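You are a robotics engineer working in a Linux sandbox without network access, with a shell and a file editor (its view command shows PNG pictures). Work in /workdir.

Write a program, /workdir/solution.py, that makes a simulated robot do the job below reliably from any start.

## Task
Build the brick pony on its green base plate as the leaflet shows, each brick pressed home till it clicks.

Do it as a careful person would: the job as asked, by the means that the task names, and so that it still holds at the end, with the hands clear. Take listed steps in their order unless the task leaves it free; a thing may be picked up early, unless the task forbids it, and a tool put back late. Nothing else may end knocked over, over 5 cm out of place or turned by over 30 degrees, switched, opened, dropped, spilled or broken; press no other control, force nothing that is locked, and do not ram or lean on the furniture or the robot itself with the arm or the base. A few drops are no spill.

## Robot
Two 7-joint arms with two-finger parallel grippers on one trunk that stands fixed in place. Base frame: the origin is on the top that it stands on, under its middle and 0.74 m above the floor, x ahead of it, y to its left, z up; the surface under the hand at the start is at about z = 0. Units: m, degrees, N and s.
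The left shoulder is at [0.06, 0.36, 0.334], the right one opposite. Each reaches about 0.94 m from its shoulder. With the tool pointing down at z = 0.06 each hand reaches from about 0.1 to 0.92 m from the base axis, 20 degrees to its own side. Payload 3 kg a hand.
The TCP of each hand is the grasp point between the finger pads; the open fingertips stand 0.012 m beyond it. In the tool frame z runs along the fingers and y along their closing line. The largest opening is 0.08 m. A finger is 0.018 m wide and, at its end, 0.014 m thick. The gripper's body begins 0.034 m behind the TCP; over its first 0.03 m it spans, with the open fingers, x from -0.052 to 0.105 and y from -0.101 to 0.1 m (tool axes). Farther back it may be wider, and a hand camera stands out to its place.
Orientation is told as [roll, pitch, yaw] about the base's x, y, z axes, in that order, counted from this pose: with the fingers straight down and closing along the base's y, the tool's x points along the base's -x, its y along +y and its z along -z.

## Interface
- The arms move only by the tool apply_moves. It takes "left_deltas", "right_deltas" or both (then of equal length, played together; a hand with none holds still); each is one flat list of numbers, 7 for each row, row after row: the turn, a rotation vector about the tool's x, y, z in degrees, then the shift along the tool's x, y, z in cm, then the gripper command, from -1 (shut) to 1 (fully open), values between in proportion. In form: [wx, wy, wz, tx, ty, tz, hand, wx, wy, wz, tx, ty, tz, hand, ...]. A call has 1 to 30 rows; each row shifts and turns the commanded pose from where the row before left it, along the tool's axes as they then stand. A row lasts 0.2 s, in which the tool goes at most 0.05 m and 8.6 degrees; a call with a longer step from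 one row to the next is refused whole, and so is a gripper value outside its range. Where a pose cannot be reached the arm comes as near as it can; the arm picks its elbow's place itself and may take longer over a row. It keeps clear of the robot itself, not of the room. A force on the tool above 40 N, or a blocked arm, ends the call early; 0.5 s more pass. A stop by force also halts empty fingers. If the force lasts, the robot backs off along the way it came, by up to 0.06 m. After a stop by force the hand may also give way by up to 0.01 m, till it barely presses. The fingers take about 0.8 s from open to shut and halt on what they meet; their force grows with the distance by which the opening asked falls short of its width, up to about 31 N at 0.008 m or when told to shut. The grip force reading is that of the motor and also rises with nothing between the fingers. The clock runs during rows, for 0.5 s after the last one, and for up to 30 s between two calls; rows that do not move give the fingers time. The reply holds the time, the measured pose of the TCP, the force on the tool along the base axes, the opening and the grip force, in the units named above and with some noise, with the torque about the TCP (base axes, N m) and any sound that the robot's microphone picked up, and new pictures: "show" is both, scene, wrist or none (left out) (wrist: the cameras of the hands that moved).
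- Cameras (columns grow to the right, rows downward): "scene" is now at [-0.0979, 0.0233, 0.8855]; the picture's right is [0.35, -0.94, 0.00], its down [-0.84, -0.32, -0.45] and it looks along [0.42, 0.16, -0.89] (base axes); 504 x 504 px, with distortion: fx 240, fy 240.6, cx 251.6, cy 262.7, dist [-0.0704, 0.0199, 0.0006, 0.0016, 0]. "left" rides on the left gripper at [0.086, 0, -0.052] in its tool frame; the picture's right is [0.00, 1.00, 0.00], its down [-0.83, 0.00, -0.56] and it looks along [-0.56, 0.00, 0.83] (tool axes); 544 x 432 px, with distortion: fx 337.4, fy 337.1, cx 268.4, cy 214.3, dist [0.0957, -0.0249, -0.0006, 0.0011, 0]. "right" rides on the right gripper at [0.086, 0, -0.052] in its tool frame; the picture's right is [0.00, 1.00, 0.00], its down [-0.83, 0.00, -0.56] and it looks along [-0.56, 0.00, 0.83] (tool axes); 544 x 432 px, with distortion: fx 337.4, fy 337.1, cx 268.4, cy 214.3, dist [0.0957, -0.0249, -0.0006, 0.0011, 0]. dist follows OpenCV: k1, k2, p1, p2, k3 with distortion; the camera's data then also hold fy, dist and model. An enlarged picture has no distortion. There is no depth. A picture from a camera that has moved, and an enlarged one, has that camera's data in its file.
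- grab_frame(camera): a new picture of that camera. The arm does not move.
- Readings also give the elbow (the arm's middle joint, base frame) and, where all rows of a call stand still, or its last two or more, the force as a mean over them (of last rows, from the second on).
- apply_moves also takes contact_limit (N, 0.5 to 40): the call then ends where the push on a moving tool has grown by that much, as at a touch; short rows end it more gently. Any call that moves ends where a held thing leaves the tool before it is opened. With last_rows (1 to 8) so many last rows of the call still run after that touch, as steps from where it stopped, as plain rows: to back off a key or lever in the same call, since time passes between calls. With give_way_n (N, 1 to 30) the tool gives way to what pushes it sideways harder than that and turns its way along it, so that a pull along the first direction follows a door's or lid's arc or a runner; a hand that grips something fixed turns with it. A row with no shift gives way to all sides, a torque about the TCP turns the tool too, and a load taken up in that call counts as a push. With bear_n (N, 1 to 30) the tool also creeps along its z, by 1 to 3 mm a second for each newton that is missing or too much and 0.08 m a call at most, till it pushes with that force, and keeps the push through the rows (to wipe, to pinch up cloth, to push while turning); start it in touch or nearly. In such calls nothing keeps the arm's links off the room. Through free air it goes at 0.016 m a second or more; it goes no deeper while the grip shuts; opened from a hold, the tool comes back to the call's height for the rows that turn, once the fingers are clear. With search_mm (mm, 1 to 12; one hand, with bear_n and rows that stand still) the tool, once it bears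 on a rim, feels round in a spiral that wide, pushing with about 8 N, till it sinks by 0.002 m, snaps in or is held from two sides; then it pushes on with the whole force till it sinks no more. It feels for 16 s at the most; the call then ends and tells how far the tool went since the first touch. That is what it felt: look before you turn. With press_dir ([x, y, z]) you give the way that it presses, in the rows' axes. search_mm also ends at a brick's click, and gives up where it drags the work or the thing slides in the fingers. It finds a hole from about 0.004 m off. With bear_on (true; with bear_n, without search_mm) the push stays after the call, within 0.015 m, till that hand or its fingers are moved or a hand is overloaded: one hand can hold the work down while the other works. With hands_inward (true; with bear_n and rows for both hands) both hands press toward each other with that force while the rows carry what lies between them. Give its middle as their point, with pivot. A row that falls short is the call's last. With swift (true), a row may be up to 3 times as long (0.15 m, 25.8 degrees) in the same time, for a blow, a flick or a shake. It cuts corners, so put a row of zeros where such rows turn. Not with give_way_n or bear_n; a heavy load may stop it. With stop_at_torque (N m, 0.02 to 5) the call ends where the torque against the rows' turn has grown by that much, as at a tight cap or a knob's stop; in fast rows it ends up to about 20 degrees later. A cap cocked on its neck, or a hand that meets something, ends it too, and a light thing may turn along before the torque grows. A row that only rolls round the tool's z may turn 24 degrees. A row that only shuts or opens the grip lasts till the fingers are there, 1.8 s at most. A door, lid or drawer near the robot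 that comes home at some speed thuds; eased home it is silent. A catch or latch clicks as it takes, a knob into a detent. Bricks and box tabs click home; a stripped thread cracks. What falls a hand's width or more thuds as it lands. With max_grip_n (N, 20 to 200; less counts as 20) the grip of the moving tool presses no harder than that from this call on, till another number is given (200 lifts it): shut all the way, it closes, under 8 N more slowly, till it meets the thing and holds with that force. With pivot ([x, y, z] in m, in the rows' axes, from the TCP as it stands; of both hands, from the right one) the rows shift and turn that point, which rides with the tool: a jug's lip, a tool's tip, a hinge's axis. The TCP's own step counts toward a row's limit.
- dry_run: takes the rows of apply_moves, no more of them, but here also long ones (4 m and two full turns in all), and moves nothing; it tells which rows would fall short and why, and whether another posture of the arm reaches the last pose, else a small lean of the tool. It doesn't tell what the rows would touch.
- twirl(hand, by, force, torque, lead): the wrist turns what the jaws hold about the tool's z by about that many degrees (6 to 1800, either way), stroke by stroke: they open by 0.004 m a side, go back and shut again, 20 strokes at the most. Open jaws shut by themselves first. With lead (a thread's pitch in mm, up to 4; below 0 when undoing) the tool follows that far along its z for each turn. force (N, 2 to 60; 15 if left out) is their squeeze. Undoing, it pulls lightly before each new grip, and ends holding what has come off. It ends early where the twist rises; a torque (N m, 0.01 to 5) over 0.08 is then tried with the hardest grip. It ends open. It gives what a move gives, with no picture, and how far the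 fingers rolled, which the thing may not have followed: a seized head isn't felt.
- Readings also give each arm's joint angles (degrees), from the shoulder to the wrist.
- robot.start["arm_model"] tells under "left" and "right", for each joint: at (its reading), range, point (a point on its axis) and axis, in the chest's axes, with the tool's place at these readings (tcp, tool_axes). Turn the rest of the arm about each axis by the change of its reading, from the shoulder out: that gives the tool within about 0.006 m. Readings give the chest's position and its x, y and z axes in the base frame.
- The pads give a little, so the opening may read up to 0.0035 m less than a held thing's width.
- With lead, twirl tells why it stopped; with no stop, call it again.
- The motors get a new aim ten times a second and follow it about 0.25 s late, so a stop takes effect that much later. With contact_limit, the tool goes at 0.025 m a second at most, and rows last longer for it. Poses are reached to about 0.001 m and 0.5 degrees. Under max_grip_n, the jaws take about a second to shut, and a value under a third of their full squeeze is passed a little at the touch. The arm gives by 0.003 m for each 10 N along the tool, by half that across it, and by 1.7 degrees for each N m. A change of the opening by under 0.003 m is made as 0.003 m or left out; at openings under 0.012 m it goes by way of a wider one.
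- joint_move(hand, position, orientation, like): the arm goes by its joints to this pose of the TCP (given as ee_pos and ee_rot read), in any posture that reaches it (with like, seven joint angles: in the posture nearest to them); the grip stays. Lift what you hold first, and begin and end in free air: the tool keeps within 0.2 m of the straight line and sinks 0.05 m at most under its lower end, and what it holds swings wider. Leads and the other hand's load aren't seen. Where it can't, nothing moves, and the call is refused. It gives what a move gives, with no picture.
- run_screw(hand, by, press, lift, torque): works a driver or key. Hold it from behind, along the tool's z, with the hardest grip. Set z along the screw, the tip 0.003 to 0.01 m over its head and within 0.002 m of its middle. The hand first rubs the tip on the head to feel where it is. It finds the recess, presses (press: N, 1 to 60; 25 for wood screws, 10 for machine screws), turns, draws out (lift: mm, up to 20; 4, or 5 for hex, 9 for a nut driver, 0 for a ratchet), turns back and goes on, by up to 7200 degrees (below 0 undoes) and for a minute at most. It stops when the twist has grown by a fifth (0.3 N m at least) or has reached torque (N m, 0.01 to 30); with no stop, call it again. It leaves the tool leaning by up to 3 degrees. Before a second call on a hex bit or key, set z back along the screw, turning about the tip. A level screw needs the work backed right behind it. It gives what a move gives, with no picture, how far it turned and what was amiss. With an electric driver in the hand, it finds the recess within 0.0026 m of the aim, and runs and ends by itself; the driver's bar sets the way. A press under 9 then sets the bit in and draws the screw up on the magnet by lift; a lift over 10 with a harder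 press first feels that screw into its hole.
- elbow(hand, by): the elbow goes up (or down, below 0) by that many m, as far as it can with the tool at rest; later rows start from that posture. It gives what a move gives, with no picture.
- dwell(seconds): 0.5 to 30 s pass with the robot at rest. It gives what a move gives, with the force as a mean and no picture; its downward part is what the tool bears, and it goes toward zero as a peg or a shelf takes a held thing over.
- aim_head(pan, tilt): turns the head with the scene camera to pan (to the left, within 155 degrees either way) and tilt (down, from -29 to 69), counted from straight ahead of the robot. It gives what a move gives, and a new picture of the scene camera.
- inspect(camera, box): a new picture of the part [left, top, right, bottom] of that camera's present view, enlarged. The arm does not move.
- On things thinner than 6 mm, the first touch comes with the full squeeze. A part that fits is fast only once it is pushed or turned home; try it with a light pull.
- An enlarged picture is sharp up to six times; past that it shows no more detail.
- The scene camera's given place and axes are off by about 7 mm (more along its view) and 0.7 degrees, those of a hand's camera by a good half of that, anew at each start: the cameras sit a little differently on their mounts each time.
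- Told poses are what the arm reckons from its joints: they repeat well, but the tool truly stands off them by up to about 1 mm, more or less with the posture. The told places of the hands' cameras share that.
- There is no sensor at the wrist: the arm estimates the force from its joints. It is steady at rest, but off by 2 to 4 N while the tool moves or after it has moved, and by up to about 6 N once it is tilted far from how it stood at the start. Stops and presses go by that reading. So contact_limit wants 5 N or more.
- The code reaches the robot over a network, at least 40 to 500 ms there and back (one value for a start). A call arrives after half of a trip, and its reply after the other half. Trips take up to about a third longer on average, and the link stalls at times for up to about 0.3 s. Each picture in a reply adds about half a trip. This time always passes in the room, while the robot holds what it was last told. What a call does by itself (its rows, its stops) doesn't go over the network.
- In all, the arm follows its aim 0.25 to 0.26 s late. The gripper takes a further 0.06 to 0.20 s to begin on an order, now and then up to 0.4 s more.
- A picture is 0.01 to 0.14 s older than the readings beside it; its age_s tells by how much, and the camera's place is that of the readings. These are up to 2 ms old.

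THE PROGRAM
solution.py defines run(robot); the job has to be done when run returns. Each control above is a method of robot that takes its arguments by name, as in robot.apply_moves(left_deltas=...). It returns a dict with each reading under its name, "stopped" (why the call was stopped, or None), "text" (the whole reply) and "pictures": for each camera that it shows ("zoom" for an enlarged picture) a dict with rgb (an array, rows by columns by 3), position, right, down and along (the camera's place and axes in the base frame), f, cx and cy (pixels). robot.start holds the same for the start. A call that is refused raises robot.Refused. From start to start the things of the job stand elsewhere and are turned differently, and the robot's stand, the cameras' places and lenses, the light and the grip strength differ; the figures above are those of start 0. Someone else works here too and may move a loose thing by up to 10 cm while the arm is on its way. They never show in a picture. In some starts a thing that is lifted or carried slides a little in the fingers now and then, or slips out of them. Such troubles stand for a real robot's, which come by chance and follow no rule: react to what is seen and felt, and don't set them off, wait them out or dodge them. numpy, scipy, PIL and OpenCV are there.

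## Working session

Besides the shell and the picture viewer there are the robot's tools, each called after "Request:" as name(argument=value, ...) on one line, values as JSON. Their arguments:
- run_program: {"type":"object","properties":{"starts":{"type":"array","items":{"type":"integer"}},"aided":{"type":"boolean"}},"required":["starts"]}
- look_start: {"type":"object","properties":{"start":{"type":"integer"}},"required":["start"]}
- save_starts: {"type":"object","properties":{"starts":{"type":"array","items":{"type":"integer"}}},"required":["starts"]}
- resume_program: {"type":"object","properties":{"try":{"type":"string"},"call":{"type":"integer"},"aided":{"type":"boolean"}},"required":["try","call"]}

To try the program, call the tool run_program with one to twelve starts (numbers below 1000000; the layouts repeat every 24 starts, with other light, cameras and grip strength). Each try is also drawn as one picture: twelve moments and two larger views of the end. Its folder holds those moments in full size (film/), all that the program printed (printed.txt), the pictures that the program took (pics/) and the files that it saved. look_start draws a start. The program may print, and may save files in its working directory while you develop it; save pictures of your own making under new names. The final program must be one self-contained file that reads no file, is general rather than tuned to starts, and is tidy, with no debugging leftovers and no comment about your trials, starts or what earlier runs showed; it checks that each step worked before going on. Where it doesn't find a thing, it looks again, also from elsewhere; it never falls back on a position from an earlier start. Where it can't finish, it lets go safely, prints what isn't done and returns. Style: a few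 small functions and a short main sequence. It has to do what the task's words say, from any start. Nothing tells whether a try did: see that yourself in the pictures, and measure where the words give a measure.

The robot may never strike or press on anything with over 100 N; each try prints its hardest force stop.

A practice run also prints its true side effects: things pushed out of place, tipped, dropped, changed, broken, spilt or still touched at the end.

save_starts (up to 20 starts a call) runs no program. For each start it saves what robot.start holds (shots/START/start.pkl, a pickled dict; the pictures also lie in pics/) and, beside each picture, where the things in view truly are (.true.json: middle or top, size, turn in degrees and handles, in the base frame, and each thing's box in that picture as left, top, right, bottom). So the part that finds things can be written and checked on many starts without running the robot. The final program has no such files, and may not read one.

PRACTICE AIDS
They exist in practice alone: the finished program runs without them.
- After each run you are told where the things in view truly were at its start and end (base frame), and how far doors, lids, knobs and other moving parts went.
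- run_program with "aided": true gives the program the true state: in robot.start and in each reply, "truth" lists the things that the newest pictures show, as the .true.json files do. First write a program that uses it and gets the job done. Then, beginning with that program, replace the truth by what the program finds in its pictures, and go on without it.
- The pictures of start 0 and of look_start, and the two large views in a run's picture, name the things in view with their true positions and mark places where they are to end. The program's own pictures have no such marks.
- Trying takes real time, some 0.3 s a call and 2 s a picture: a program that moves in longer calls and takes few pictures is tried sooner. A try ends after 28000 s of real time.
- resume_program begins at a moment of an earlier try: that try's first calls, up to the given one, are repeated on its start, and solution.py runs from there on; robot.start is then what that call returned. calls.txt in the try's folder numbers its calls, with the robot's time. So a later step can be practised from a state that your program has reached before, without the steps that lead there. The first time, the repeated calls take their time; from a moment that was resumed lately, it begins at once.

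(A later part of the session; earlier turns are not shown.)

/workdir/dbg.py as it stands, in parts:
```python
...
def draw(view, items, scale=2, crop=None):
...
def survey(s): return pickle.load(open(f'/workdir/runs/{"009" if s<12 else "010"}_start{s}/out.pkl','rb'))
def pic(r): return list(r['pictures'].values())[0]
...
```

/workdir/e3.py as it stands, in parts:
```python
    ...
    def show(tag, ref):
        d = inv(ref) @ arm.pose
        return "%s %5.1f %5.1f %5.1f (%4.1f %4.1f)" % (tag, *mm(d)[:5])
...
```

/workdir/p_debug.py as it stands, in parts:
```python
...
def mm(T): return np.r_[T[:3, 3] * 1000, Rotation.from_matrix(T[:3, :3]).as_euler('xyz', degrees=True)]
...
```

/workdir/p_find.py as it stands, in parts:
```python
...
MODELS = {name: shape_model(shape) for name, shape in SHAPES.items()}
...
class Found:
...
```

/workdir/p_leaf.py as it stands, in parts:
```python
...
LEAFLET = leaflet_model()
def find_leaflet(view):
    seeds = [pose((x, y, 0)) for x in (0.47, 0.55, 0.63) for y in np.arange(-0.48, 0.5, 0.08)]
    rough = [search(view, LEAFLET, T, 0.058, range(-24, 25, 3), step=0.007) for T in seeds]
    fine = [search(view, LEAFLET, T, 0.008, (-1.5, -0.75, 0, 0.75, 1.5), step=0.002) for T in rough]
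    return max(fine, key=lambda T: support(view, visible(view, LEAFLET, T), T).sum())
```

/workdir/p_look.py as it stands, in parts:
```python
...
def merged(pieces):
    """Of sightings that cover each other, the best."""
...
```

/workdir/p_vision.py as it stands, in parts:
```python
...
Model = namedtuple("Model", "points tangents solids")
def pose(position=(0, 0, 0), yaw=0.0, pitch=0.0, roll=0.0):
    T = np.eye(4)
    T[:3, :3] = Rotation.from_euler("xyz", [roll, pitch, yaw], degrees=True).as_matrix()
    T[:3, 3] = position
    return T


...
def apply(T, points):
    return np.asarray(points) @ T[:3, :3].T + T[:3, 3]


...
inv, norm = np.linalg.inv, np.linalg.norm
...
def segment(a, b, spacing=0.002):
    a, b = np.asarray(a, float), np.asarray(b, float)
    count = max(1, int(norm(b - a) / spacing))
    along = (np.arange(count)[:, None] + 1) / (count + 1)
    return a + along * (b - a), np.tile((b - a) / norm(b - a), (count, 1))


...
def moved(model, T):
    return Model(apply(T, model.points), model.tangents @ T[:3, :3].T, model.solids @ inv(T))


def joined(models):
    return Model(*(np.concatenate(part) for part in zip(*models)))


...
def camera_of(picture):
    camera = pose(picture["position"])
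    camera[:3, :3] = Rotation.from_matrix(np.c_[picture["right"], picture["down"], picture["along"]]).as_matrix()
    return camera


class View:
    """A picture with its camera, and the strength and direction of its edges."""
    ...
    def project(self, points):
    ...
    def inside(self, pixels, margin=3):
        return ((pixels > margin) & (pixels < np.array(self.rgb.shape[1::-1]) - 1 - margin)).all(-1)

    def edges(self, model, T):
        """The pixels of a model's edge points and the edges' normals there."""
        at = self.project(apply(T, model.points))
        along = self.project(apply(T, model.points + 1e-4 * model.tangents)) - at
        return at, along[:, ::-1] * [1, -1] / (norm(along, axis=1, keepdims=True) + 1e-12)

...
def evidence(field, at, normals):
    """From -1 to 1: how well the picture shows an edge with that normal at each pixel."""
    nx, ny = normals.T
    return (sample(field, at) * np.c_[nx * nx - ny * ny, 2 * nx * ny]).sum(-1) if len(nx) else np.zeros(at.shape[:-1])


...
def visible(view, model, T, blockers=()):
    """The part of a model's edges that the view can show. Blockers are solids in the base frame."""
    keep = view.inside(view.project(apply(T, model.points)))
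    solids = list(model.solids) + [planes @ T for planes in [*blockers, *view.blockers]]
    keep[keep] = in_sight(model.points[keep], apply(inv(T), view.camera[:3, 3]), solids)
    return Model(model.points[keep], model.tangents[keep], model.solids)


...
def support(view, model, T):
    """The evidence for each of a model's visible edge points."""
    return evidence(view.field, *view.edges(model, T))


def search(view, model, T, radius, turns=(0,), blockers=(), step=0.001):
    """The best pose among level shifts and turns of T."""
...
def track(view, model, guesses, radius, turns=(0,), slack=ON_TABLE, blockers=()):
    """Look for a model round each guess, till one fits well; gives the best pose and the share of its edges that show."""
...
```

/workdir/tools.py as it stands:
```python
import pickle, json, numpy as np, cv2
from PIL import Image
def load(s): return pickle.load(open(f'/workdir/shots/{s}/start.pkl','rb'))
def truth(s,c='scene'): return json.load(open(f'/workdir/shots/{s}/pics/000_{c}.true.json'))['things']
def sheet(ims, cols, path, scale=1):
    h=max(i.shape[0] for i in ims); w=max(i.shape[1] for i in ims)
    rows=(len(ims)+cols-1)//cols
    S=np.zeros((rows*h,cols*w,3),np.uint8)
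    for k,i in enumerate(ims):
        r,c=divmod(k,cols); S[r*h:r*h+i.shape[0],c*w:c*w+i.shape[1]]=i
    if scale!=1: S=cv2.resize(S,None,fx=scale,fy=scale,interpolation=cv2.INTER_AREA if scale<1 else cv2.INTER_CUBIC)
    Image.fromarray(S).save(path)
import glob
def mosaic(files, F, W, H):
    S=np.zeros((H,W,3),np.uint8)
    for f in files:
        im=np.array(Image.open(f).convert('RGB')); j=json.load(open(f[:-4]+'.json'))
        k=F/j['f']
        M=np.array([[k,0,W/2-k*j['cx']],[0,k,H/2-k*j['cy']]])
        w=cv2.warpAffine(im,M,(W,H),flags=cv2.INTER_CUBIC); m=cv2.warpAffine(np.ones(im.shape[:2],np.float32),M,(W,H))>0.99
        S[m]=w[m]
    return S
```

View /workdir/v/show.png

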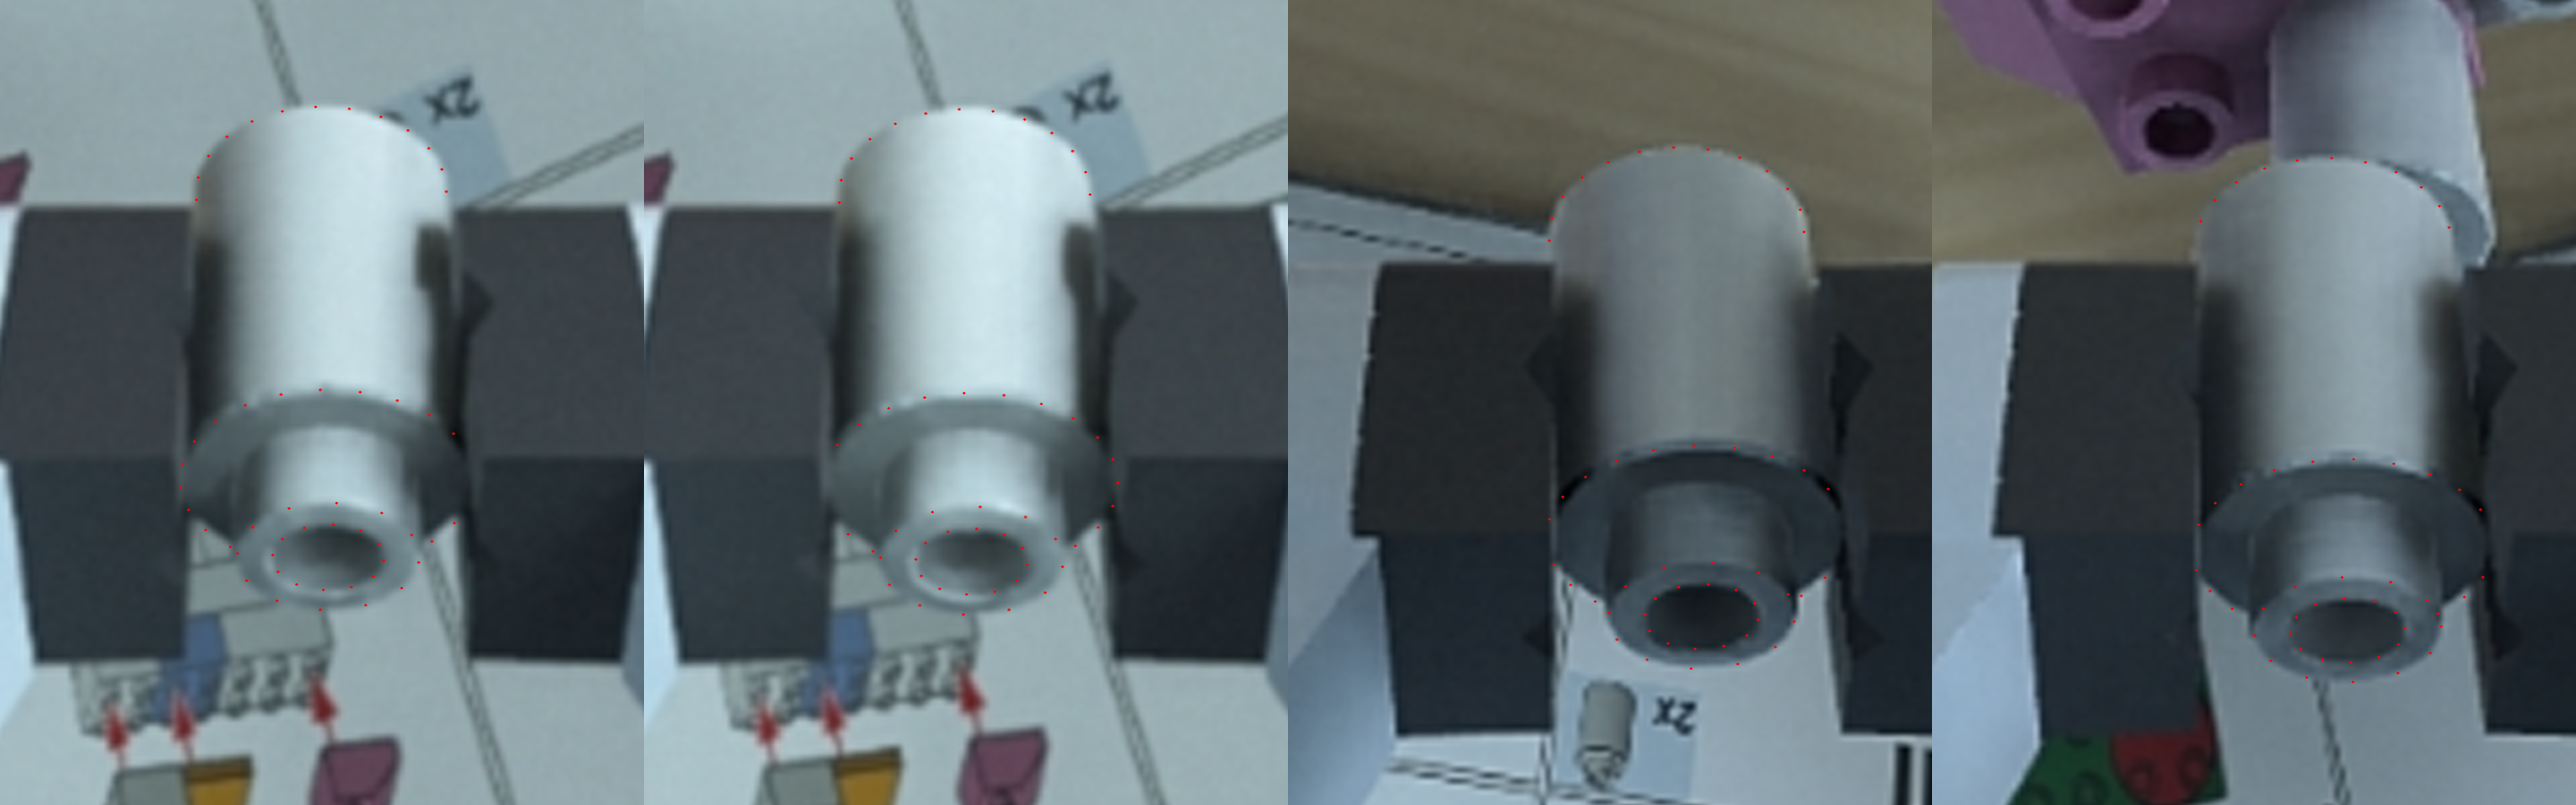

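```bash
cd /workdir && export OMP_NUM_THREADS=1 && cat t14.py | head -60; cat fake.py | head -70; python - <<'EOF'
import pickle,json
L=pickle.load(open('layouts.pkl','rb')); print(type(L), str(L[0])[:500])
print(str(pickle.load(open('leaf.pkl','rb')))[:400])
t=json.load(open('shots/3/pics/000_scene.true.json')); print(str(t)[:1200])
EOF
```

```text
import solution as S, time, pickle, numpy as np, sys
from fake import Fake
LAY=pickle.load(open('layouts.pkl','rb')); LEAF=pickle.load(open('leaf.pkl','rb'))
S.log=lambda *a:None
def pick(b,take):
    take.arm.load=S.Found(take.piece.colour,take.piece.shape,S.inv(take.hold),50); b.loose.remove(take.piece); n[0]+=1
def set_down(b,arm,avoid=()):
    p=arm.load; T,j=S.parking_for(b,arm,p,S.inv(p.pose),b.things(steps=S.STEPS)+list(avoid)); b.loose.append(S.replace(p,pose=T)); arm.load=None; n[1]+=1
def slide(b,arm,hand,j,shift): b.plate=S.pose(shift)@b.plate; msg.append('slide %s %s lean %.0f after %d'%(arm.side,shift.round(2),S.mm(hand)[4],n[1]))
def mount(b,arm,step): b.done.append(step); arm.load=None
S.pick,S.set_down,S.slide_plate,S.mount=pick,set_down,slide,mount
def rec(b): raise S.Trouble('rec')
S.recover=rec
for s in map(int,sys.argv[1:]):
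    b=S.Bench(Fake(S,s)); t=time.time(); n=[0,0]; msg=[]
    b.upright=list(S.LEAFLET.solids@S.inv(LEAF[s]))
    L=LAY[s]; pl=[p for p in L if p[1]=='base']; b.plate=pl[0][2] if pl else S.pose((.072,.21,0),8)
    b.loose=S.merged([S.Found(*p,50) for p in L if p[1]!='base'])
    try:
        while not S.place_plate(b): assert n[0]<30
        k=n[1]
        while not S.clear_round_plate(b): assert n[0]<30
        msg.append('cleared %d'%(n[1]-k))
        for st in S.STEPS:
            if not [p for p in b.loose if (p.colour,p.shape)==(st.colour,st.shape)]: b.done.append(st); continue
            k=0
            while not S.build(b,st):
                k+=1
                if k>4: raise S.Trouble('loop %s %s'%(st.colour,st.shape))
    except S.Trouble as e: msg.append('TROUBLE %s at %d'%(e,len(b.done)))
    print(s,'relays',n[1],msg,'%.0fs'%(time.time()-t),flush=True)
"""A kinematic stand-in for the robot, for checking the planner offline."""
import numpy as np
from tools import load
class Fake:
    class Refused(Exception): pass
    def __init__(s,S,n):
        s.S=S; s.start=load(n); s.state=dict(s.start); s.ch={k:S.Chain(s.start,k) for k in ('left','right')}
    def set(s,k,H,q):
        S=s.S; q,m=s.ch[k].solve(H[None],q[None]); H=s.ch[k].forward(q)[0][0]
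        s.state[k+'_ee_pos']=H[:3,3]; s.state[k+'_ee_rot']=S.Rotation.from_matrix(H[:3,:3]).as_euler('xyz',degrees=True); s.state[k+'_joint angles']=np.degrees(q[0])
    def apply_moves(s,**kw):
        S=s.S; k='left' if 'left_deltas' in kw else 'right'; H=S.pose(s.state[k+'_ee_pos'],*s.state[k+'_ee_rot'][::-1])
        for r in np.reshape(kw[k+'_deltas'],(-1,7)):
            assert np.linalg.norm(r[:3])<8.6 and np.linalg.norm(r[3:6])<5,r
            H=H@S.nudge(np.r_[r[3:6]/100*S.TO_TOOL,np.radians(r[:3])*S.TO_TOOL]); s.set(k,H,np.radians(s.state[k+'_joint angles'])); s.state['t']+=0.2
        s.state[k+'_finger_gap']=(r[6]+1)*0.04; s.state['t']+=0.5
        return dict(s.state)
    def dry_run(s,**kw):
        assert len(list(kw.values())[0])<=210; return {'text':'ok'}
<class 'list'> [('white', '2x6', array([[ 1.73702372e-01, -9.84798196e-01, -2.74649773e-13,
         1.89698156e-01],
       [ 9.84798196e-01,  1.73702372e-01, -1.90753371e-13,
         7.51799130e-02],
       [ 2.35560892e-13, -2.37340288e-13,  1.00000000e+00,
        -1.58131179e-11],
       [ 0.00000000e+00,  0.00000000e+00,  0.00000000e+00,
         1.00000000e+00]])), ('white', '2x3', array([[-2.60445882e-03, -9.99996608e-01,  7.31879968e-13,
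         7.68876292e-02],
       [ 9.99996608e-01, -2.60445882e
[array([[ 0.99862953,  0.05233596,  0.        ,  0.515     ],
       [-0.05233596,  0.99862953,  0.        ,  0.224     ],
       [ 0.        ,  0.        ,  1.        ,  0.        ],
       [ 0.        ,  0.        ,  0.        ,  1.        ]]), array([[ 0.99965732, -0.02617695,  0.        ,  0.484     ],
       [ 0.02617695,  0.99965732,  0.        ,  0.054     ],
       [ 0.        ,  0.       
{'time_s': 0.0, 'things': [{'name': 'green base plate', 'centre': [0.408, -0.104, 0.005], 'size': [0.16, 0.096, 0.011], 'yaw': -5.0, 'tilt': 0, 'foot_top_z': [0.0, 0.011], 'box': [297, 234, 330, 277]}, {'name': 'orange round brick', 'centre': [0.391, 0.379, 0.012], 'size': [0.032, 0.032, 0.023], 'yaw': 69.0, 'tilt': 0, 'foot_top_z': [0.0, 0.023], 'box': [188, 226, 197, 236]}, {'name': 'red round brick', 'centre': [0.136, 0.048, 0.012], 'size': [0.032, 0.032, 0.023], 'yaw': 61.0, 'tilt': 0, 'foot_top_z': [0.0, 0.023], 'box': [254, 307, 263, 318]}, {'name': 'brown two-by-two brick', 'centre': [0.347, 0.488, 0.012], 'size': [0.032, 0.032, 0.023], 'yaw': -114.0, 'tilt': 0, 'foot_top_z': [0.0, 0.023], 'box': [157, 229, 170, 241]}, {'name': 'brown two-by-two brick', 'centre': [0.372, 0.059, 0.012], 'size': [0.032, 0.032, 0.023], 'yaw': 12.0, 'tilt': 0, 'foot_top_z': [0.0, 0.023], 'box': [266, 248, 275, 257]}, {'name': 'white two-by-two brick', 'centre': [0.014, -0.151, 0.012], 'size': [0.032, 0.032, 0.023], 'yaw': -3.0, 'tilt': 0, 'foot_top_z': [0.0, 0.023], 'box': [304, 358, 318, 371]}, {'name': 'white two-by-two brick', 'centre': [0.128, -0.147, 0.012], 'size': [0.032, 0.032, 0.023], '
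```

```bash
cd /workdir && export OMP_NUM_THREADS=1 && cat > t25.py <<'EOF'
from dbg import *
import time,sys
np.set_printoptions(formatter={'float':lambda x:'%6.1f'%x},linewidth=200)
LAY=pickle.load(open('layouts.pkl','rb')); LEAF=pickle.load(open('leaf.pkl','rb'))
ims=[]
for s in map(int,sys.argv[1:]):
    out=survey(s); p=pic(out[1]); v=S.View(p)
    L=S.merged([S.Found(*q,50) for q in LAY[s]])
    t=time.time()
    m=S.joined([S.moved(S.MODELS[q.shape],q.pose) for q in L]); m=S.Model(m.points,m.tangents,m.solids)
    O=S.pose((0.3,0,0)); m=S.moved(m,S.inv(O))
    T,sh=S.track(v,m,[O],0.032,(-1.5,-1,-0.5,0,0.5,1,1.5),np.array([1,1,0.005,0.01,0.01,1]))
    t1=time.time()-t
    v.camera=O@S.inv(T)@v.camera
    t=time.time(); F=S.find_leaflet(v); 
    print(s,p['rgb'].shape,S.mm(S.inv(O)@T),'%.2f'%sh,'leaf',S.mm(F)[[0,1,5]],'old',S.mm(LEAF[s])[[0,1,5]],'%.2f'%S.support(v,S.visible(v,S.LEAFLET,F),F).mean(),'%.1fs %.1fs'%(t1,time.time()-t))
    ims.append(draw(v,[(v.edges(S.LEAFLET,F)[0],(255,0,0)),(v.edges(S.visible(v,m,O),O)[0][::3],(0,0,255))],1))
    ws=[S.View(pic(r)) for r in out[2:]]
    w=max(ws,key=lambda w:w.inside(w.project(S.apply(F,S.LEAFLET.points))).sum())
    ims.append(draw(w,[(w.edges(S.LEAFLET,F)[0],(255,0,0)),(w.edges(S.LEAFLET,LEAF[s])[0],(0,0,255))],1))
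sheet([cv2.resize(i,(544,int(544*i.shape[0]/i.shape[1]))) for i in ims[:8]],4,'v/show.png')
EOF
python t25.py 22 3 19 7 0 1 2 4 5 6 8 9 10 11 12 13 14 15 16 17 18 20 21 23
```

```text
22 (504, 504, 3) [   7.8   -4.2   -9.7    0.0   -2.6   -1.0] 0.28 leaf [ 547.0  -28.0    1.5] old [ 550.0  -31.0    1.5] 0.75 2.6s 1.1s
3 (504, 504, 3) [ -16.0    0.0    4.1   -0.5    0.2   -0.9] 0.38 leaf [ 531.0  111.0    1.5] old [ 519.0  120.0    0.8] 0.80 2.0s 1.0s
19 (504, 504, 3) [   5.0   -6.3    3.6   -1.6   -0.3   -1.2] 0.29 leaf [ 538.0 -109.0    2.3] old [ 547.0 -119.0    2.3] 0.76 2.4s 1.1s
7 (504, 504, 3) [ -16.3    0.2    1.5    0.1   -0.2   -0.4] 0.27 leaf [ 505.0 -292.0    9.0] old [ 488.0 -293.0    8.2] 0.97 2.4s 1.0s
0 (504, 504, 3) [  -1.7   13.0   -7.7    0.4   -2.1   -0.7] 0.30 leaf [ 515.0  212.0   -2.3] old [ 515.0  224.0   -3.0] 0.91 1.0s 1.1s
1 (504, 504, 3) [  -7.3    0.9   -2.3    0.2    0.5   -0.2] 0.38 leaf [ 493.0   58.0    3.0] old [ 484.0   54.0    1.5] 0.81 2.4s 1.0s
2 (504, 504, 3) [   8.0    4.5    3.9   -0.6   -0.3    0.9] 0.32 leaf [ 533.0   -6.0   -2.3] old [ 547.0    9.0   -0.8] 0.76 2.3s 1.0s
4 (504, 504, 3) [   1.8   -2.3   -6.2   -0.2   -0.7   -0.6] 0.30 leaf [ 516.0 -186.0   -2.3] old [ 512.0 -192.0   -2.3] 0.85 1.9s 1.0s
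5 (504, 504, 3) [   7.5    8.5   -3.3    0.5   -0.9    0.5] 0.41 leaf [ 538.0  -35.0    0.8] old [ 545.0  -25.0    0.8] 0.94 2.2s 1.0s
6 (504, 504, 3) [   7.5    1.2   -3.9    1.1   -2.3   -0.1] 0.48 leaf [ 507.0   50.0    0.0] old [ 517.0   50.0   -0.8] 0.84 2.2s 1.0s
8 (504, 504, 3) [   7.4    0.3   -4.2   -0.7    0.2   -0.7] 0.35 leaf [ 516.0  157.0   -3.0] old [ 514.0  152.0   -3.8] 0.76 2.0s 1.0s
9 (504, 504, 3) [   1.9   -5.0   -4.3   -1.0   -1.6   -0.7] 0.34 leaf [ 550.0 -171.0    0.8] old [ 554.0 -172.0    0.8] 0.79 2.5s 1.1s
10 (504, 504, 3) [   4.7   12.4    4.2    0.6   -0.4   -0.6] 0.33 leaf [ 545.0   -7.0    0.0] old [ 556.0    0.0   -0.8] 0.79 2.5s 1.1s
11 (504, 504, 3) [   0.4    4.2    6.7    0.2    0.0   -0.7] 0.35 leaf [ 534.0  -19.0    0.8] old [ 545.0  -20.0   -0.8] 0.90 2.6s 1.1s
12 (504, 504, 3) [  -9.5   -5.6    1.1   -1.0   -0.0   -0.3] 0.37 leaf [ 543.0  133.0   -0.8] old [ 533.0  118.0    0.0] 0.82 1.3s 1.0s
13 (504, 504, 3) [   5.0  -18.0    0.1   -0.4   -0.9   -1.1] 0.36 leaf [ 536.0  -64.0    2.3] old [ 542.0  -78.0    1.5] 0.75 1.9s 0.9s
14 (504, 504, 3) [  -2.2  -10.2    4.3   -0.7    1.5   -0.3] 0.42 leaf [ 534.0  -33.0   -1.5] old [ 532.0  -45.0   -0.8] 0.89 2.4s 1.0s
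15 (504, 504, 3) [   5.7   -6.5   -7.8   -0.0   -0.0   -0.9] 0.32 leaf [ 496.0 -207.0   -3.8] old [ 491.0 -215.0   -4.5] 0.92 2.3s 1.0s
16 (504, 504, 3) [ -15.7   11.9   -3.9    0.7   -0.5    0.8] 0.37 leaf [ 536.0  -55.0    3.0] old [ 515.0  -35.0    2.3] 0.83 2.4s 1.0s
17 (504, 504, 3) [  10.7   -4.1    3.7   -1.0   -0.1   -0.9] 0.36 leaf [ 510.0 -221.0    0.8] old [ 530.0 -235.0    0.8] 0.90 2.3s 1.0s
18 (504, 504, 3) [   5.2    8.9   -2.7   -0.0    0.3    0.2] 0.36 leaf [ 524.0 -161.0   -1.5] old [ 527.0 -151.0   -0.8] 0.95 2.4s 1.0s
20 (504, 504, 3) [  -5.0   15.6    1.7    0.2    0.5    0.5] 0.35 leaf [ 479.0 -174.0    7.5] old [ 475.0 -156.0    7.5] 0.69 2.1s 1.0s
21 (504, 504, 3) [   0.3    4.6    2.2   -0.8    0.5   -0.9] 0.39 leaf [ 527.0  -45.0   -3.0] old [ 527.0  -45.0   -3.0] 0.86 1.7s 1.0s
23 (504, 504, 3) [ -12.7  -11.4   13.4    1.0    0.1   -0.4] 0.42 leaf [ 531.0   59.0    3.8] old [ 538.0   41.0    2.3] 0.90 2.1s 1.0s
```

View /workdir/v/show.png

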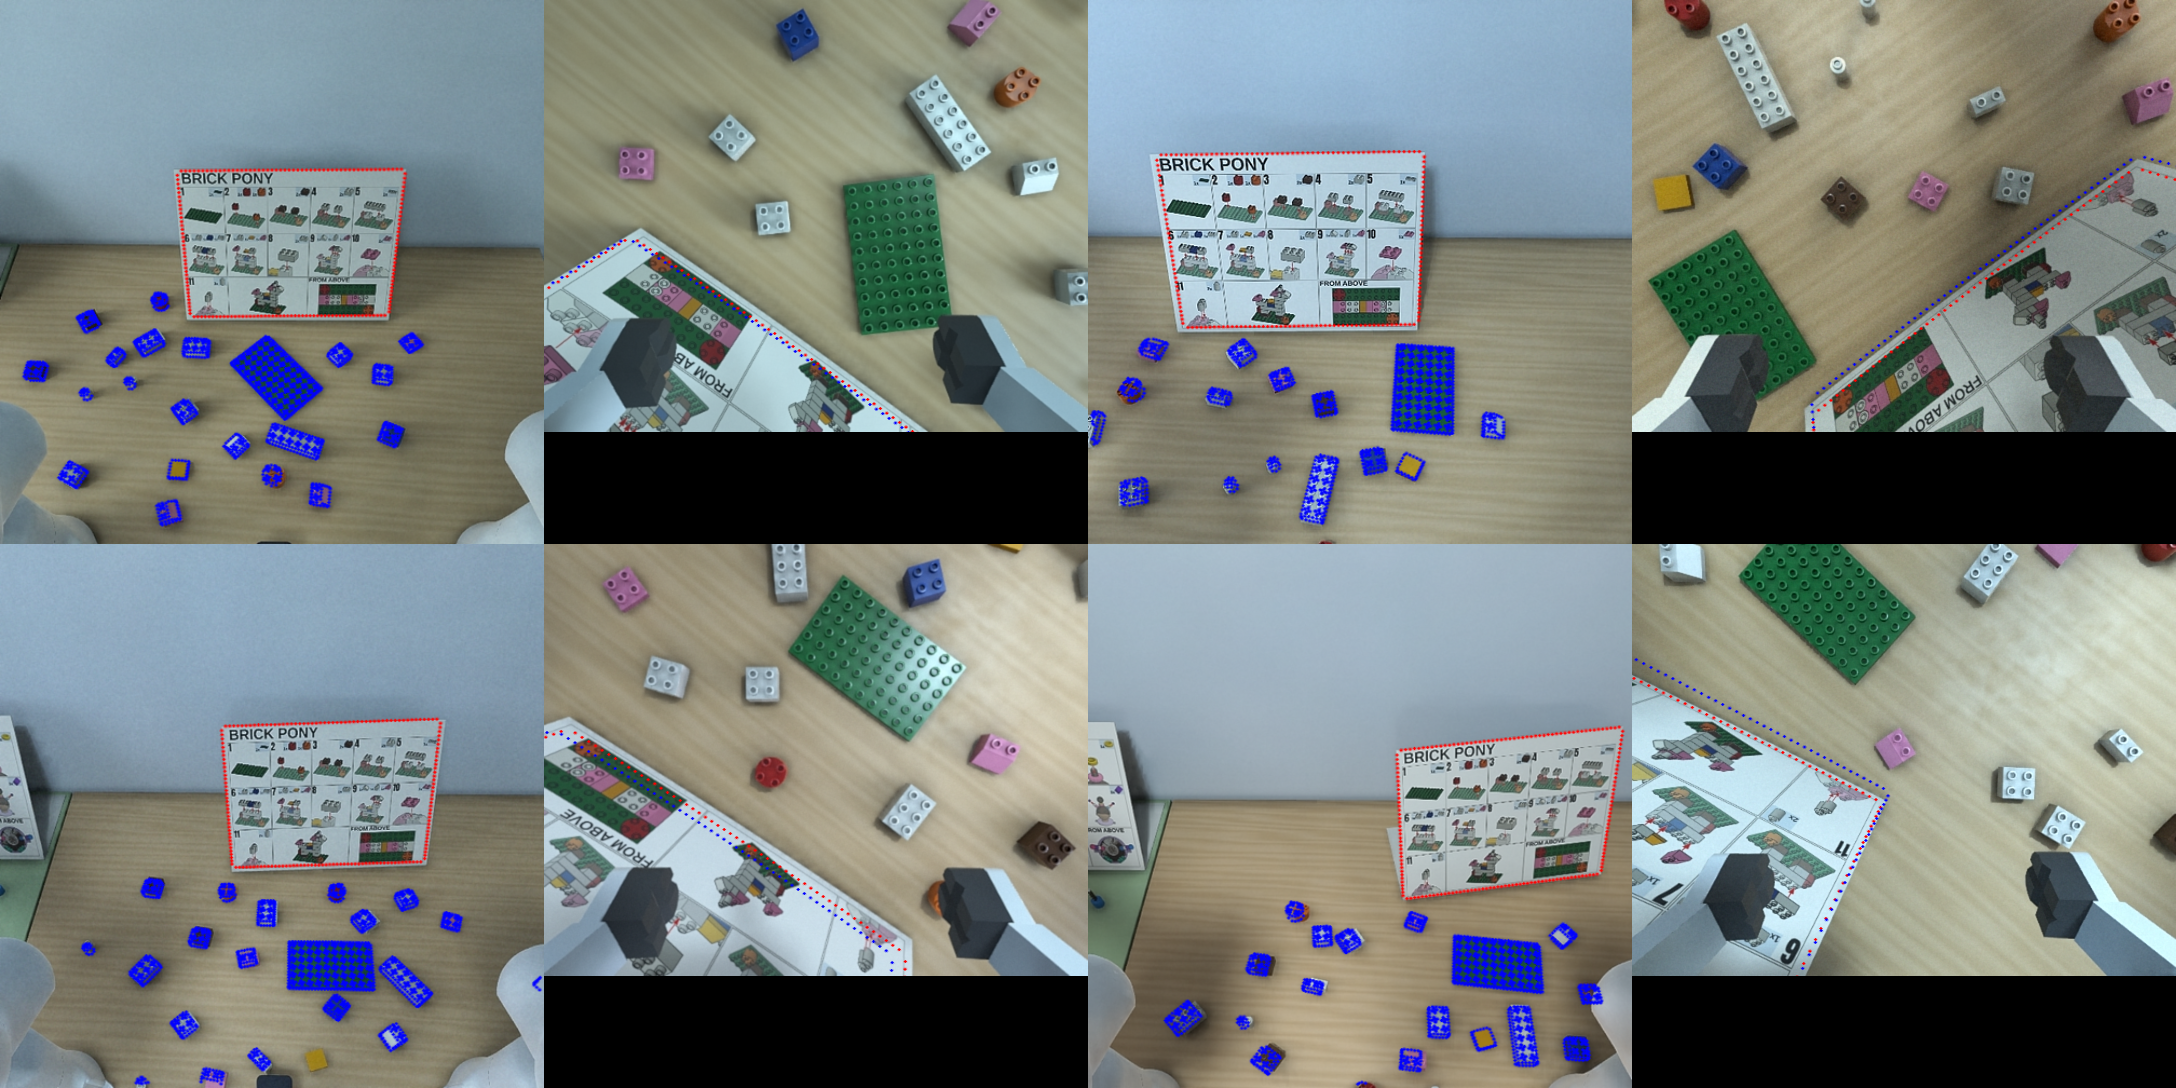

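```bash
cd /workdir && export OMP_NUM_THREADS=1 && cat > t26.py <<'EOF'
from dbg import *
import time,sys
from scipy.optimize import minimize
np.set_printoptions(formatter={'float':lambda x:'%6.1f'%x},linewidth=200)
LAY=pickle.load(open('layouts.pkl','rb')); LEAF=pickle.load(open('leaf.pkl','rb'))
def plain(p,k): return dict(p,rgb=cv2.morphologyEx(p['rgb'],cv2.MORPH_CLOSE,np.ones((k,k))))
def model(half,back,high):
    c=[(0,-half,0),(0,half,0),(back,half,high),(back,-half,high)]
    e=[S.segment(a,b,0.008) for a,b in zip(c,c[1:]+c[:1])]
    return S.Model(*(np.concatenate(p) for p in zip(*e)),np.zeros((0,18,4)))
ims=[];res=[]
for s in map(int,sys.argv[1:]):
    out=survey(s); p=pic(out[1]); v=S.View(p)
    L=S.merged([S.Found(*q,50) for q in LAY[s]])
    m=S.joined([S.moved(S.MODELS[q.shape],q.pose) for q in L]); O=S.pose((0.3,0,0)); m=S.moved(m,S.inv(O))
    T=S.search(v,m,O,0.032,(-1.5,-1,-0.5,0,0.5,1,1.5),step=0.002)
    v=S.View(plain(p,5)); v.camera=O@S.inv(T)@v.camera
    F=S.find_leaflet(v)
    ws=[]
    for r in out[2:]:
        w=S.View(plain(pic(r),7))
        if w.inside(w.project(S.apply(F,S.LEAFLET.points))).sum()>20: ws.append(w)
    def sc(views,x,blur):
        m=model(*x[3:]/1000); T=F@S.pose((x[0]/1000,x[1]/1000,0),x[2]/5); tot=0
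        for w in views:
            at,n=w.edges(m,T); k=w.inside(at); tot+=S.evidence(w.f[blur],at[k],n[k]).sum()
        return -tot
    for w in ws+[v]: w.f={b:cv2.GaussianBlur(w.field,(0,0),b) for b in (3,1.2)}
    x=np.array([0,0,0,210,153,254.5])
    for b in (3,1.2): x=minimize(lambda x:sc(ws+[v],x,b),x,method='Nelder-Mead',options=dict(initial_simplex=x+np.r_[np.zeros((1,6)),4*np.eye(6)],maxfev=400)).x
    print(s,S.mm(F)[[0,1,5]],x,len(ws)); res.append(x)
    w=max(ws,key=lambda w:w.inside(w.project(S.apply(F,S.LEAFLET.points))).sum())
    G=F@S.pose((x[0]/1000,x[1]/1000,0),x[2]/5)
    for u in (v,w): ims.append(draw(u,[(u.edges(S.LEAFLET,F)[0],(255,0,0)),(u.edges(model(*x[3:]/1000),G)[0],(0,0,255))],1))
print(np.median(res,0),np.std(res,0))
sheet([cv2.resize(i,(544,int(544*i.shape[0]/i.shape[1]))) for i in ims[:8]],4,'v/show.png')
EOF
python t26.py 22 3 19 7 0 1 2 4 5 6 8 9 10 11 12 13 14 15 16 17 18 20 21 23
```

```text
22 [ 547.0  -28.0    1.5] [ -10.4    6.3   -2.7  213.6  157.4  260.9] 2
3 [ 533.0  109.0    1.5] [  -9.6    6.8   -2.2  212.7  151.4  263.6] 2
19 [ 538.0 -121.0    4.5] [ -11.5   11.6   -7.4  214.7  161.0  261.8] 2
7 [ 503.0 -294.0    9.0] [  -1.9    4.8   -1.9  210.0  148.2  263.4] 4
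0 [ 517.0  214.0   -2.3] [  -2.6    0.0    1.4  208.3  155.0  256.2] 2
1 [ 486.0   57.0    1.5] [  -4.3   -0.5   -1.5  212.0  148.7  265.4] 3
2 [ 536.0   -9.0   -1.5] [ -12.5    9.7   -1.9  216.0  162.3  259.4] 2
4 [ 516.0 -188.0   -1.5] [  -3.0    0.4   -1.7  209.0  158.5  253.2] 2
5 [ 539.0  -38.0    0.8] [  -3.1    0.6   -0.5  210.1  154.5  257.1] 2
6 [ 507.0   57.0    0.8] [ -10.5   -1.0   -8.2  214.2  156.8  263.5] 2
8 [ 505.0  149.0   -2.3] [   0.6   -0.4   -1.2  213.9  158.3  252.2] 2
9 [ 555.0 -178.0    2.3] [ -14.7   12.2   -7.9  213.4  161.0  261.3] 2
10 [ 545.0   -5.0    0.8] [  -9.8    1.2   -4.7  212.2  156.2  263.7] 2
11 [ 538.0  -18.0    1.5] [  -8.6   -0.4   -3.3  212.0  158.5  259.4] 2
12 [ 536.0  127.0    0.8] [  -6.3    2.9   -9.2  212.0  158.6  259.4] 2
13 [ 538.0  -66.0    2.3] [ -11.2    8.6   -3.6  213.5  157.2  260.3] 2
14 [ 533.0  -33.0   -0.8] [  -1.4    0.3   -1.9  210.9  153.8  255.5] 2
15 [ 491.0 -205.0   -3.8] [   0.9    1.6    1.3  209.0  141.4  263.2] 4
16 [ 529.0  -50.0    2.3] [  -3.0   -0.4    1.7  212.5  156.0  257.6] 2
17 [ 515.0 -221.0    0.8] [  -8.0    0.8    2.2  212.2  156.8  260.9] 4
18 [ 521.0 -162.0   -0.8] [  -0.8    1.7   -3.0  209.6  155.2  254.2] 2
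20 [ 479.0 -175.0    7.5] [  -0.8   -2.2    4.1  212.0  153.2  257.1] 3
21 [ 525.0  -47.0   -2.3] [  -1.3    0.6   -1.4  211.2  155.6  256.3] 2
23 [ 538.0   64.0    4.5] [  -9.5   -1.7   -8.3  213.2  158.7  261.0] 2
[  -5.3    0.7   -1.9  212.1  156.5  259.8] [   4.6    4.2    3.5    1.9    4.5    3.6]
```

View /workdir/v/show.png

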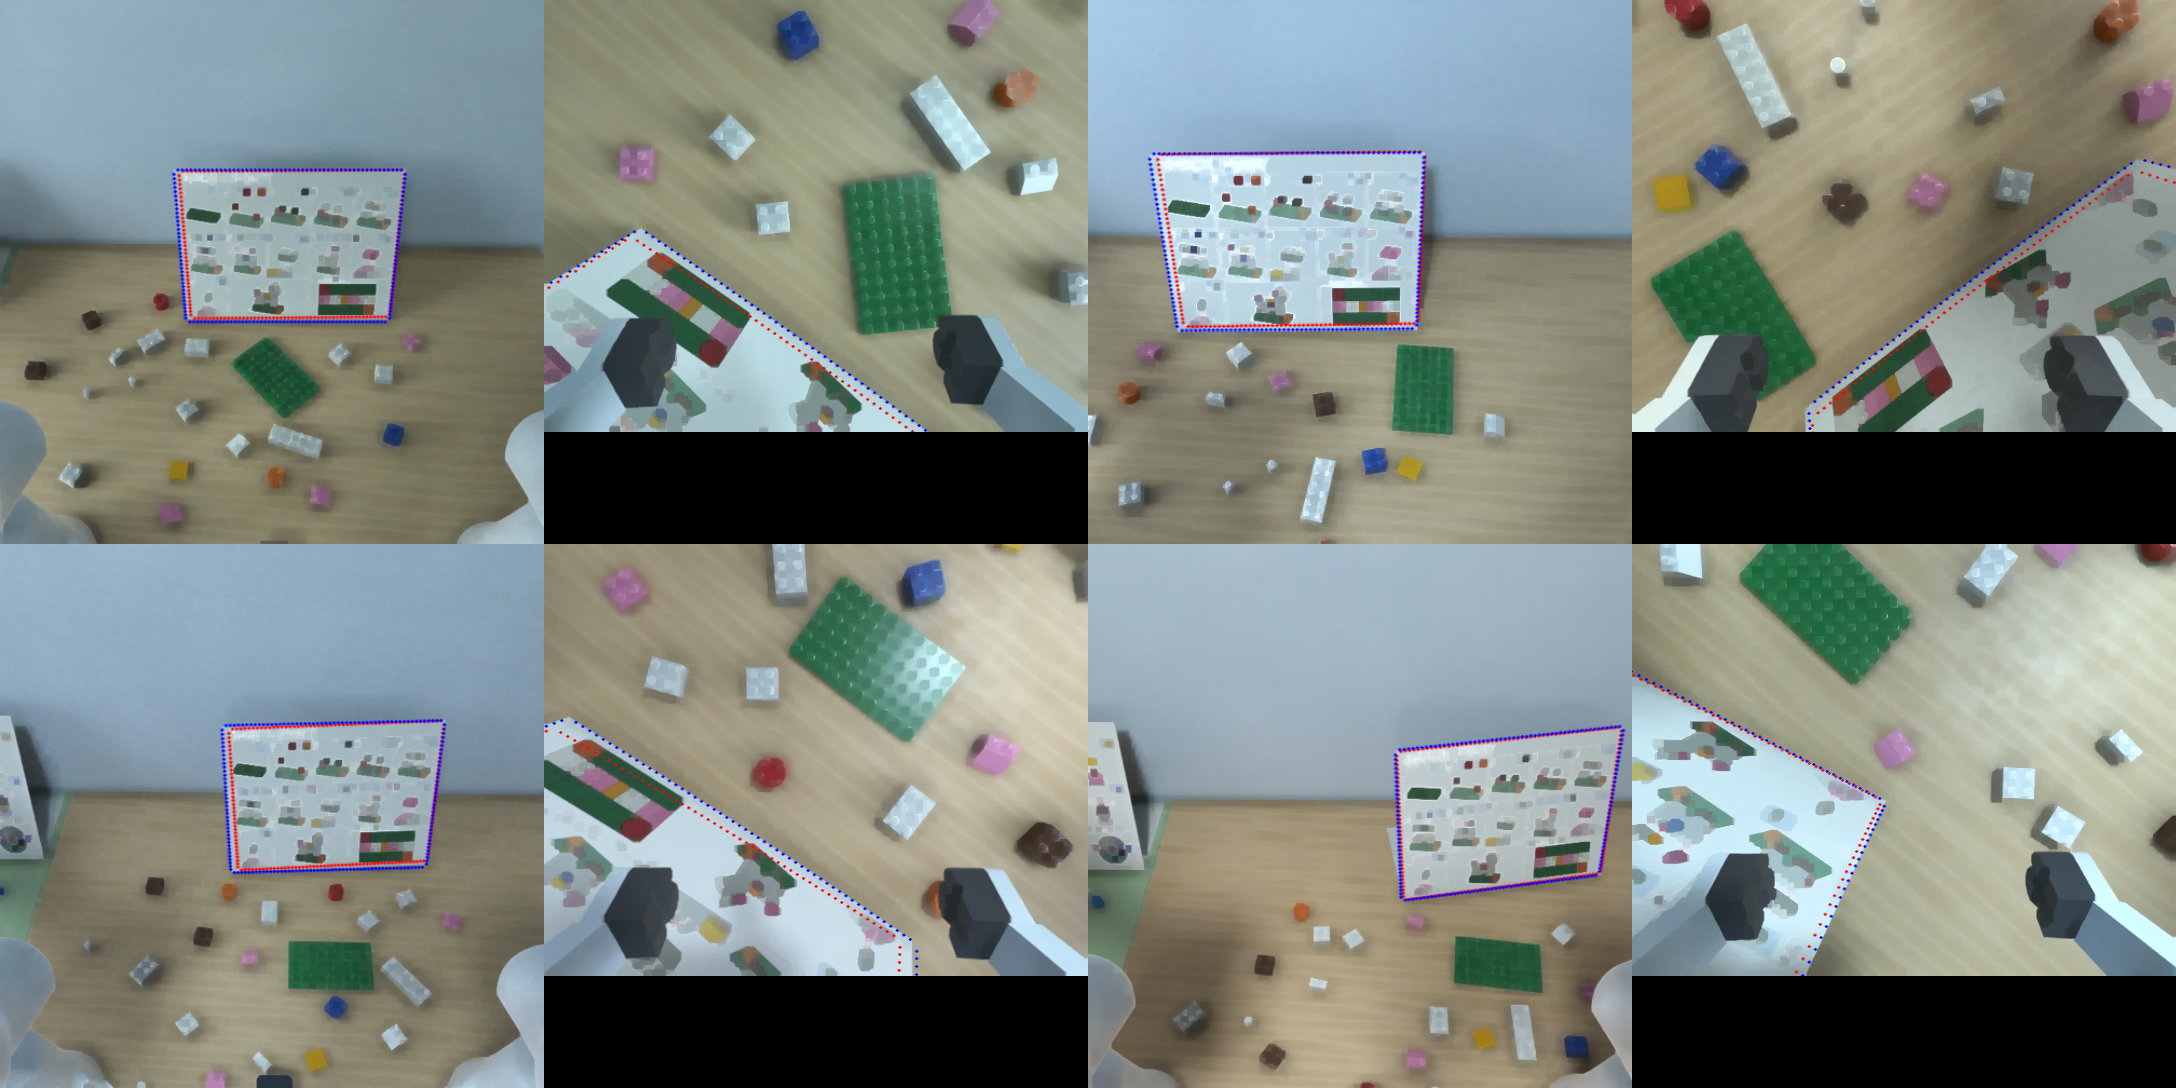

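```bash
cd /workdir && grep -n -B5 -A6 "left the tool" runs/019*/printed.txt | cut -c1-260; sed -n 1,200p runs/019_start19/calls.txt | head -5; ls runs/019_start19 | grep -v '^k'
```

```text
runs/019_start19/printed.txt-184-[64 609] === step 11 yellow tile
runs/019_start19/printed.txt-185-[64 609] pick yellow tile left [118.92 -70.18  15.82  -0.    28.    16.71] hold [ 0.    0.   15.82  0.   28.    0.  ]
runs/019_start19/printed.txt-186-[65 620] piece [ 1.51 -0.18 -0.   -0.    0.   -0.45] 0.93
runs/019_start19/printed.txt-187-[65 620] colours {'yellow': 0.93}
runs/019_start19/printed.txt-188-[65 624] grip 0.0307 [ 0.44  0.1   0.1  -0.17  0.1  -0.05] [-0.89  1.93  1.37]
runs/019_start19/printed.txt:189:[65 626] told ['stopped in row 4 (left hand): the held thing left the tool; the commanded pose is now the measured one']
runs/019_start19/printed.txt:190:[65 626] TROUBLE the left hand did not get to its place: stopped in row 4 (left hand): the held thing left the tool; the commanded pose is now the measured one
runs/019_start19/printed.txt-191-[66 630] missing {('yellow', 'tile'): 1} True
runs/019_start19/printed.txt-192-[66 630] fly left [ 92.6  51.7 270.    0.   41.  -84. ] h 0 slack -0.039 ends -0.039
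runs/019_start19/printed.txt-193-[67 637] missing {('yellow', 'tile'): 1} True
runs/019_start19/printed.txt-194-[67 637] fly left [330.58 -12.15 270.     0.    37.   -54.  ] h 0 slack -0.040 ends -0.040
runs/019_start19/printed.txt-195-[68 643] === step 11 yellow tile
runs/019_start19/printed.txt-196-[68 643] pick yellow tile right [131.31 -66.89  14.92  -0.    15.    16.56] hold [ 0.    0.   14.92  0.   15.    0.  ]
runs/019_start19/printed.txt-197-[69 668] piece [ 1.25 -1.1  -0.   -0.    0.    0.19] 0.95
runs/019_start19/printed.txt-198-[69 668] colours {'yellow': 0.9}
runs/019_start19/printed.txt-199-[69 672] grip 0.0307 [ 0.28 -0.06 -0.36 -0.36 -0.2  -0.14] [ 0.91 -1.67 -0.52]
runs/019_start19/printed.txt-200-[69 674] set down [340.    60.     0.     0.     0.    21.47]
runs/019_start19/printed.txt:201:[69 678] told ['heard: thud', 'stopped in row 14 (right hand): the held thing left the tool; the commanded pose is now the measured one']
runs/019_start19/printed.txt:202:[69 678] TROUBLE the right hand did not get to its place: stopped in row 14 (right hand): the held thing left the tool; the commanded pose is now the measured one
runs/019_start19/printed.txt-203-[70 683] missing {('yellow', 'tile'): 1} True
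runs/019_start19/printed.txt-204-[71 688] === step 11 yellow tile
runs/019_start19/printed.txt-205-[71 688] pick yellow tile left [269.19  46.6   13.2   -0.     0.   -86.43] hold [  0.    0.   13.2   0.    0.  180. ]
runs/019_start19/printed.txt-206-[72 713] piece [ 1.99  2.76 -0.    0.    0.   -0.01] 0.97
runs/019_start19/printed.txt-207-[72 713] colours {'yellow': 0.94}
runs/019_start19/printed.txt-208-[72 718] grip 0.0307 [-0.2  -0.09 -0.6   0.    0.1   0.34] [-0.41  0.9   1.01]
1 0.2 s dry_run
2 6.8 s apply_moves
3 7.2 s dry_run
4 14.0 s apply_moves
5 16.8 s apply_moves
calls.txt
film
film.png
pics
printed.txt
solution.py
```

```bash
cd /workdir && export OMP_NUM_THREADS=1 && python - <<'EOF'
from dbg import *
np.set_printoptions(formatter={'float':lambda x:'%6.2f'%x},linewidth=200)
for s in (19,22,3):
    st=load(s)
    ds=[pickle.load(open(f,'rb')) for f in sorted(glob.glob(f'runs/019_start{s}/k*.pkl'))[1:]]
    for side in ('left','right'):
        H=S.pose(st[side+'_ee_pos'],*st[side+'_ee_rot'][::-1]); M=S.inv(H)@S.camera_of(st['pictures'][side])
        e=np.array([S.mm(S.inv(d['pose'])@S.camera_of(d['picture'])@S.inv(M)) for d in ds if d['side']==side])
        print(s,side,S.mm(M),len(e),'\n    median',np.median(e,0),'std',e.std(0))
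print(st['left_ee_pos'],st['left_ee_rot'],{k:v for k,v in st['pictures']['left'].items() if k!='rgb'})
EOF
```

```text
19 left [-86.79   0.30  51.85 145.78   0.07  89.95] 112 
    median [  0.37   0.05   0.08   0.03  -0.04   0.02] std [  0.16   0.16   0.17   0.05   0.06   0.03]
19 right [-87.20  -0.10  52.30 145.80   0.09  89.99] 25 
    median [  0.06  -0.04  -0.20   0.10   0.05  -0.03] std [  0.15   0.13   0.17   0.05   0.06   0.03]
22 left [-86.51   0.04  51.85 145.87   0.01  89.92] 102 
    median [  0.18   0.23   0.14   0.00  -0.08  -0.02] std [  0.16   0.17   0.16   0.04   0.05   0.03]
22 right [-87.40  -0.11  52.30 145.85   0.04  89.94] 17 
    median [  0.33  -0.01  -0.03   0.09  -0.05  -0.01] std [  0.12   0.15   0.16   0.04   0.04   0.04]
3 left [-86.31   0.06  51.65 145.83  -0.04  89.97] 45 
    median [ -0.06   0.15   0.25  -0.02  -0.03  -0.01] std [  0.16   0.18   0.16   0.04   0.04   0.03]
3 right [-86.90  -0.45  52.00 145.83   0.02  89.96] 9 
    median [ -0.19   0.41   0.20   0.05  -0.01   0.01] std [  0.11   0.17   0.14   0.03   0.04   0.03]
[0.4835, 0.2837, 0.2875] [-0.1, -0.1, 0.1] {'position': array([  0.40,   0.28,   0.34]), 'right': array([ -0.00,   1.00,  -0.00]), 'down': array([  0.83,   0.00,   0.56]), 'along': array([  0.56,  -0.00,  -0.83]), 'f': 337.4, 'cx': 268.4, 'cy': 214.3, 'fy': 337.1, 'dist': array([  0.10,  -0.02,  -0.00,   0.00,   0.00]), 'model': 'radial', 'age_s': 0.098}
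```

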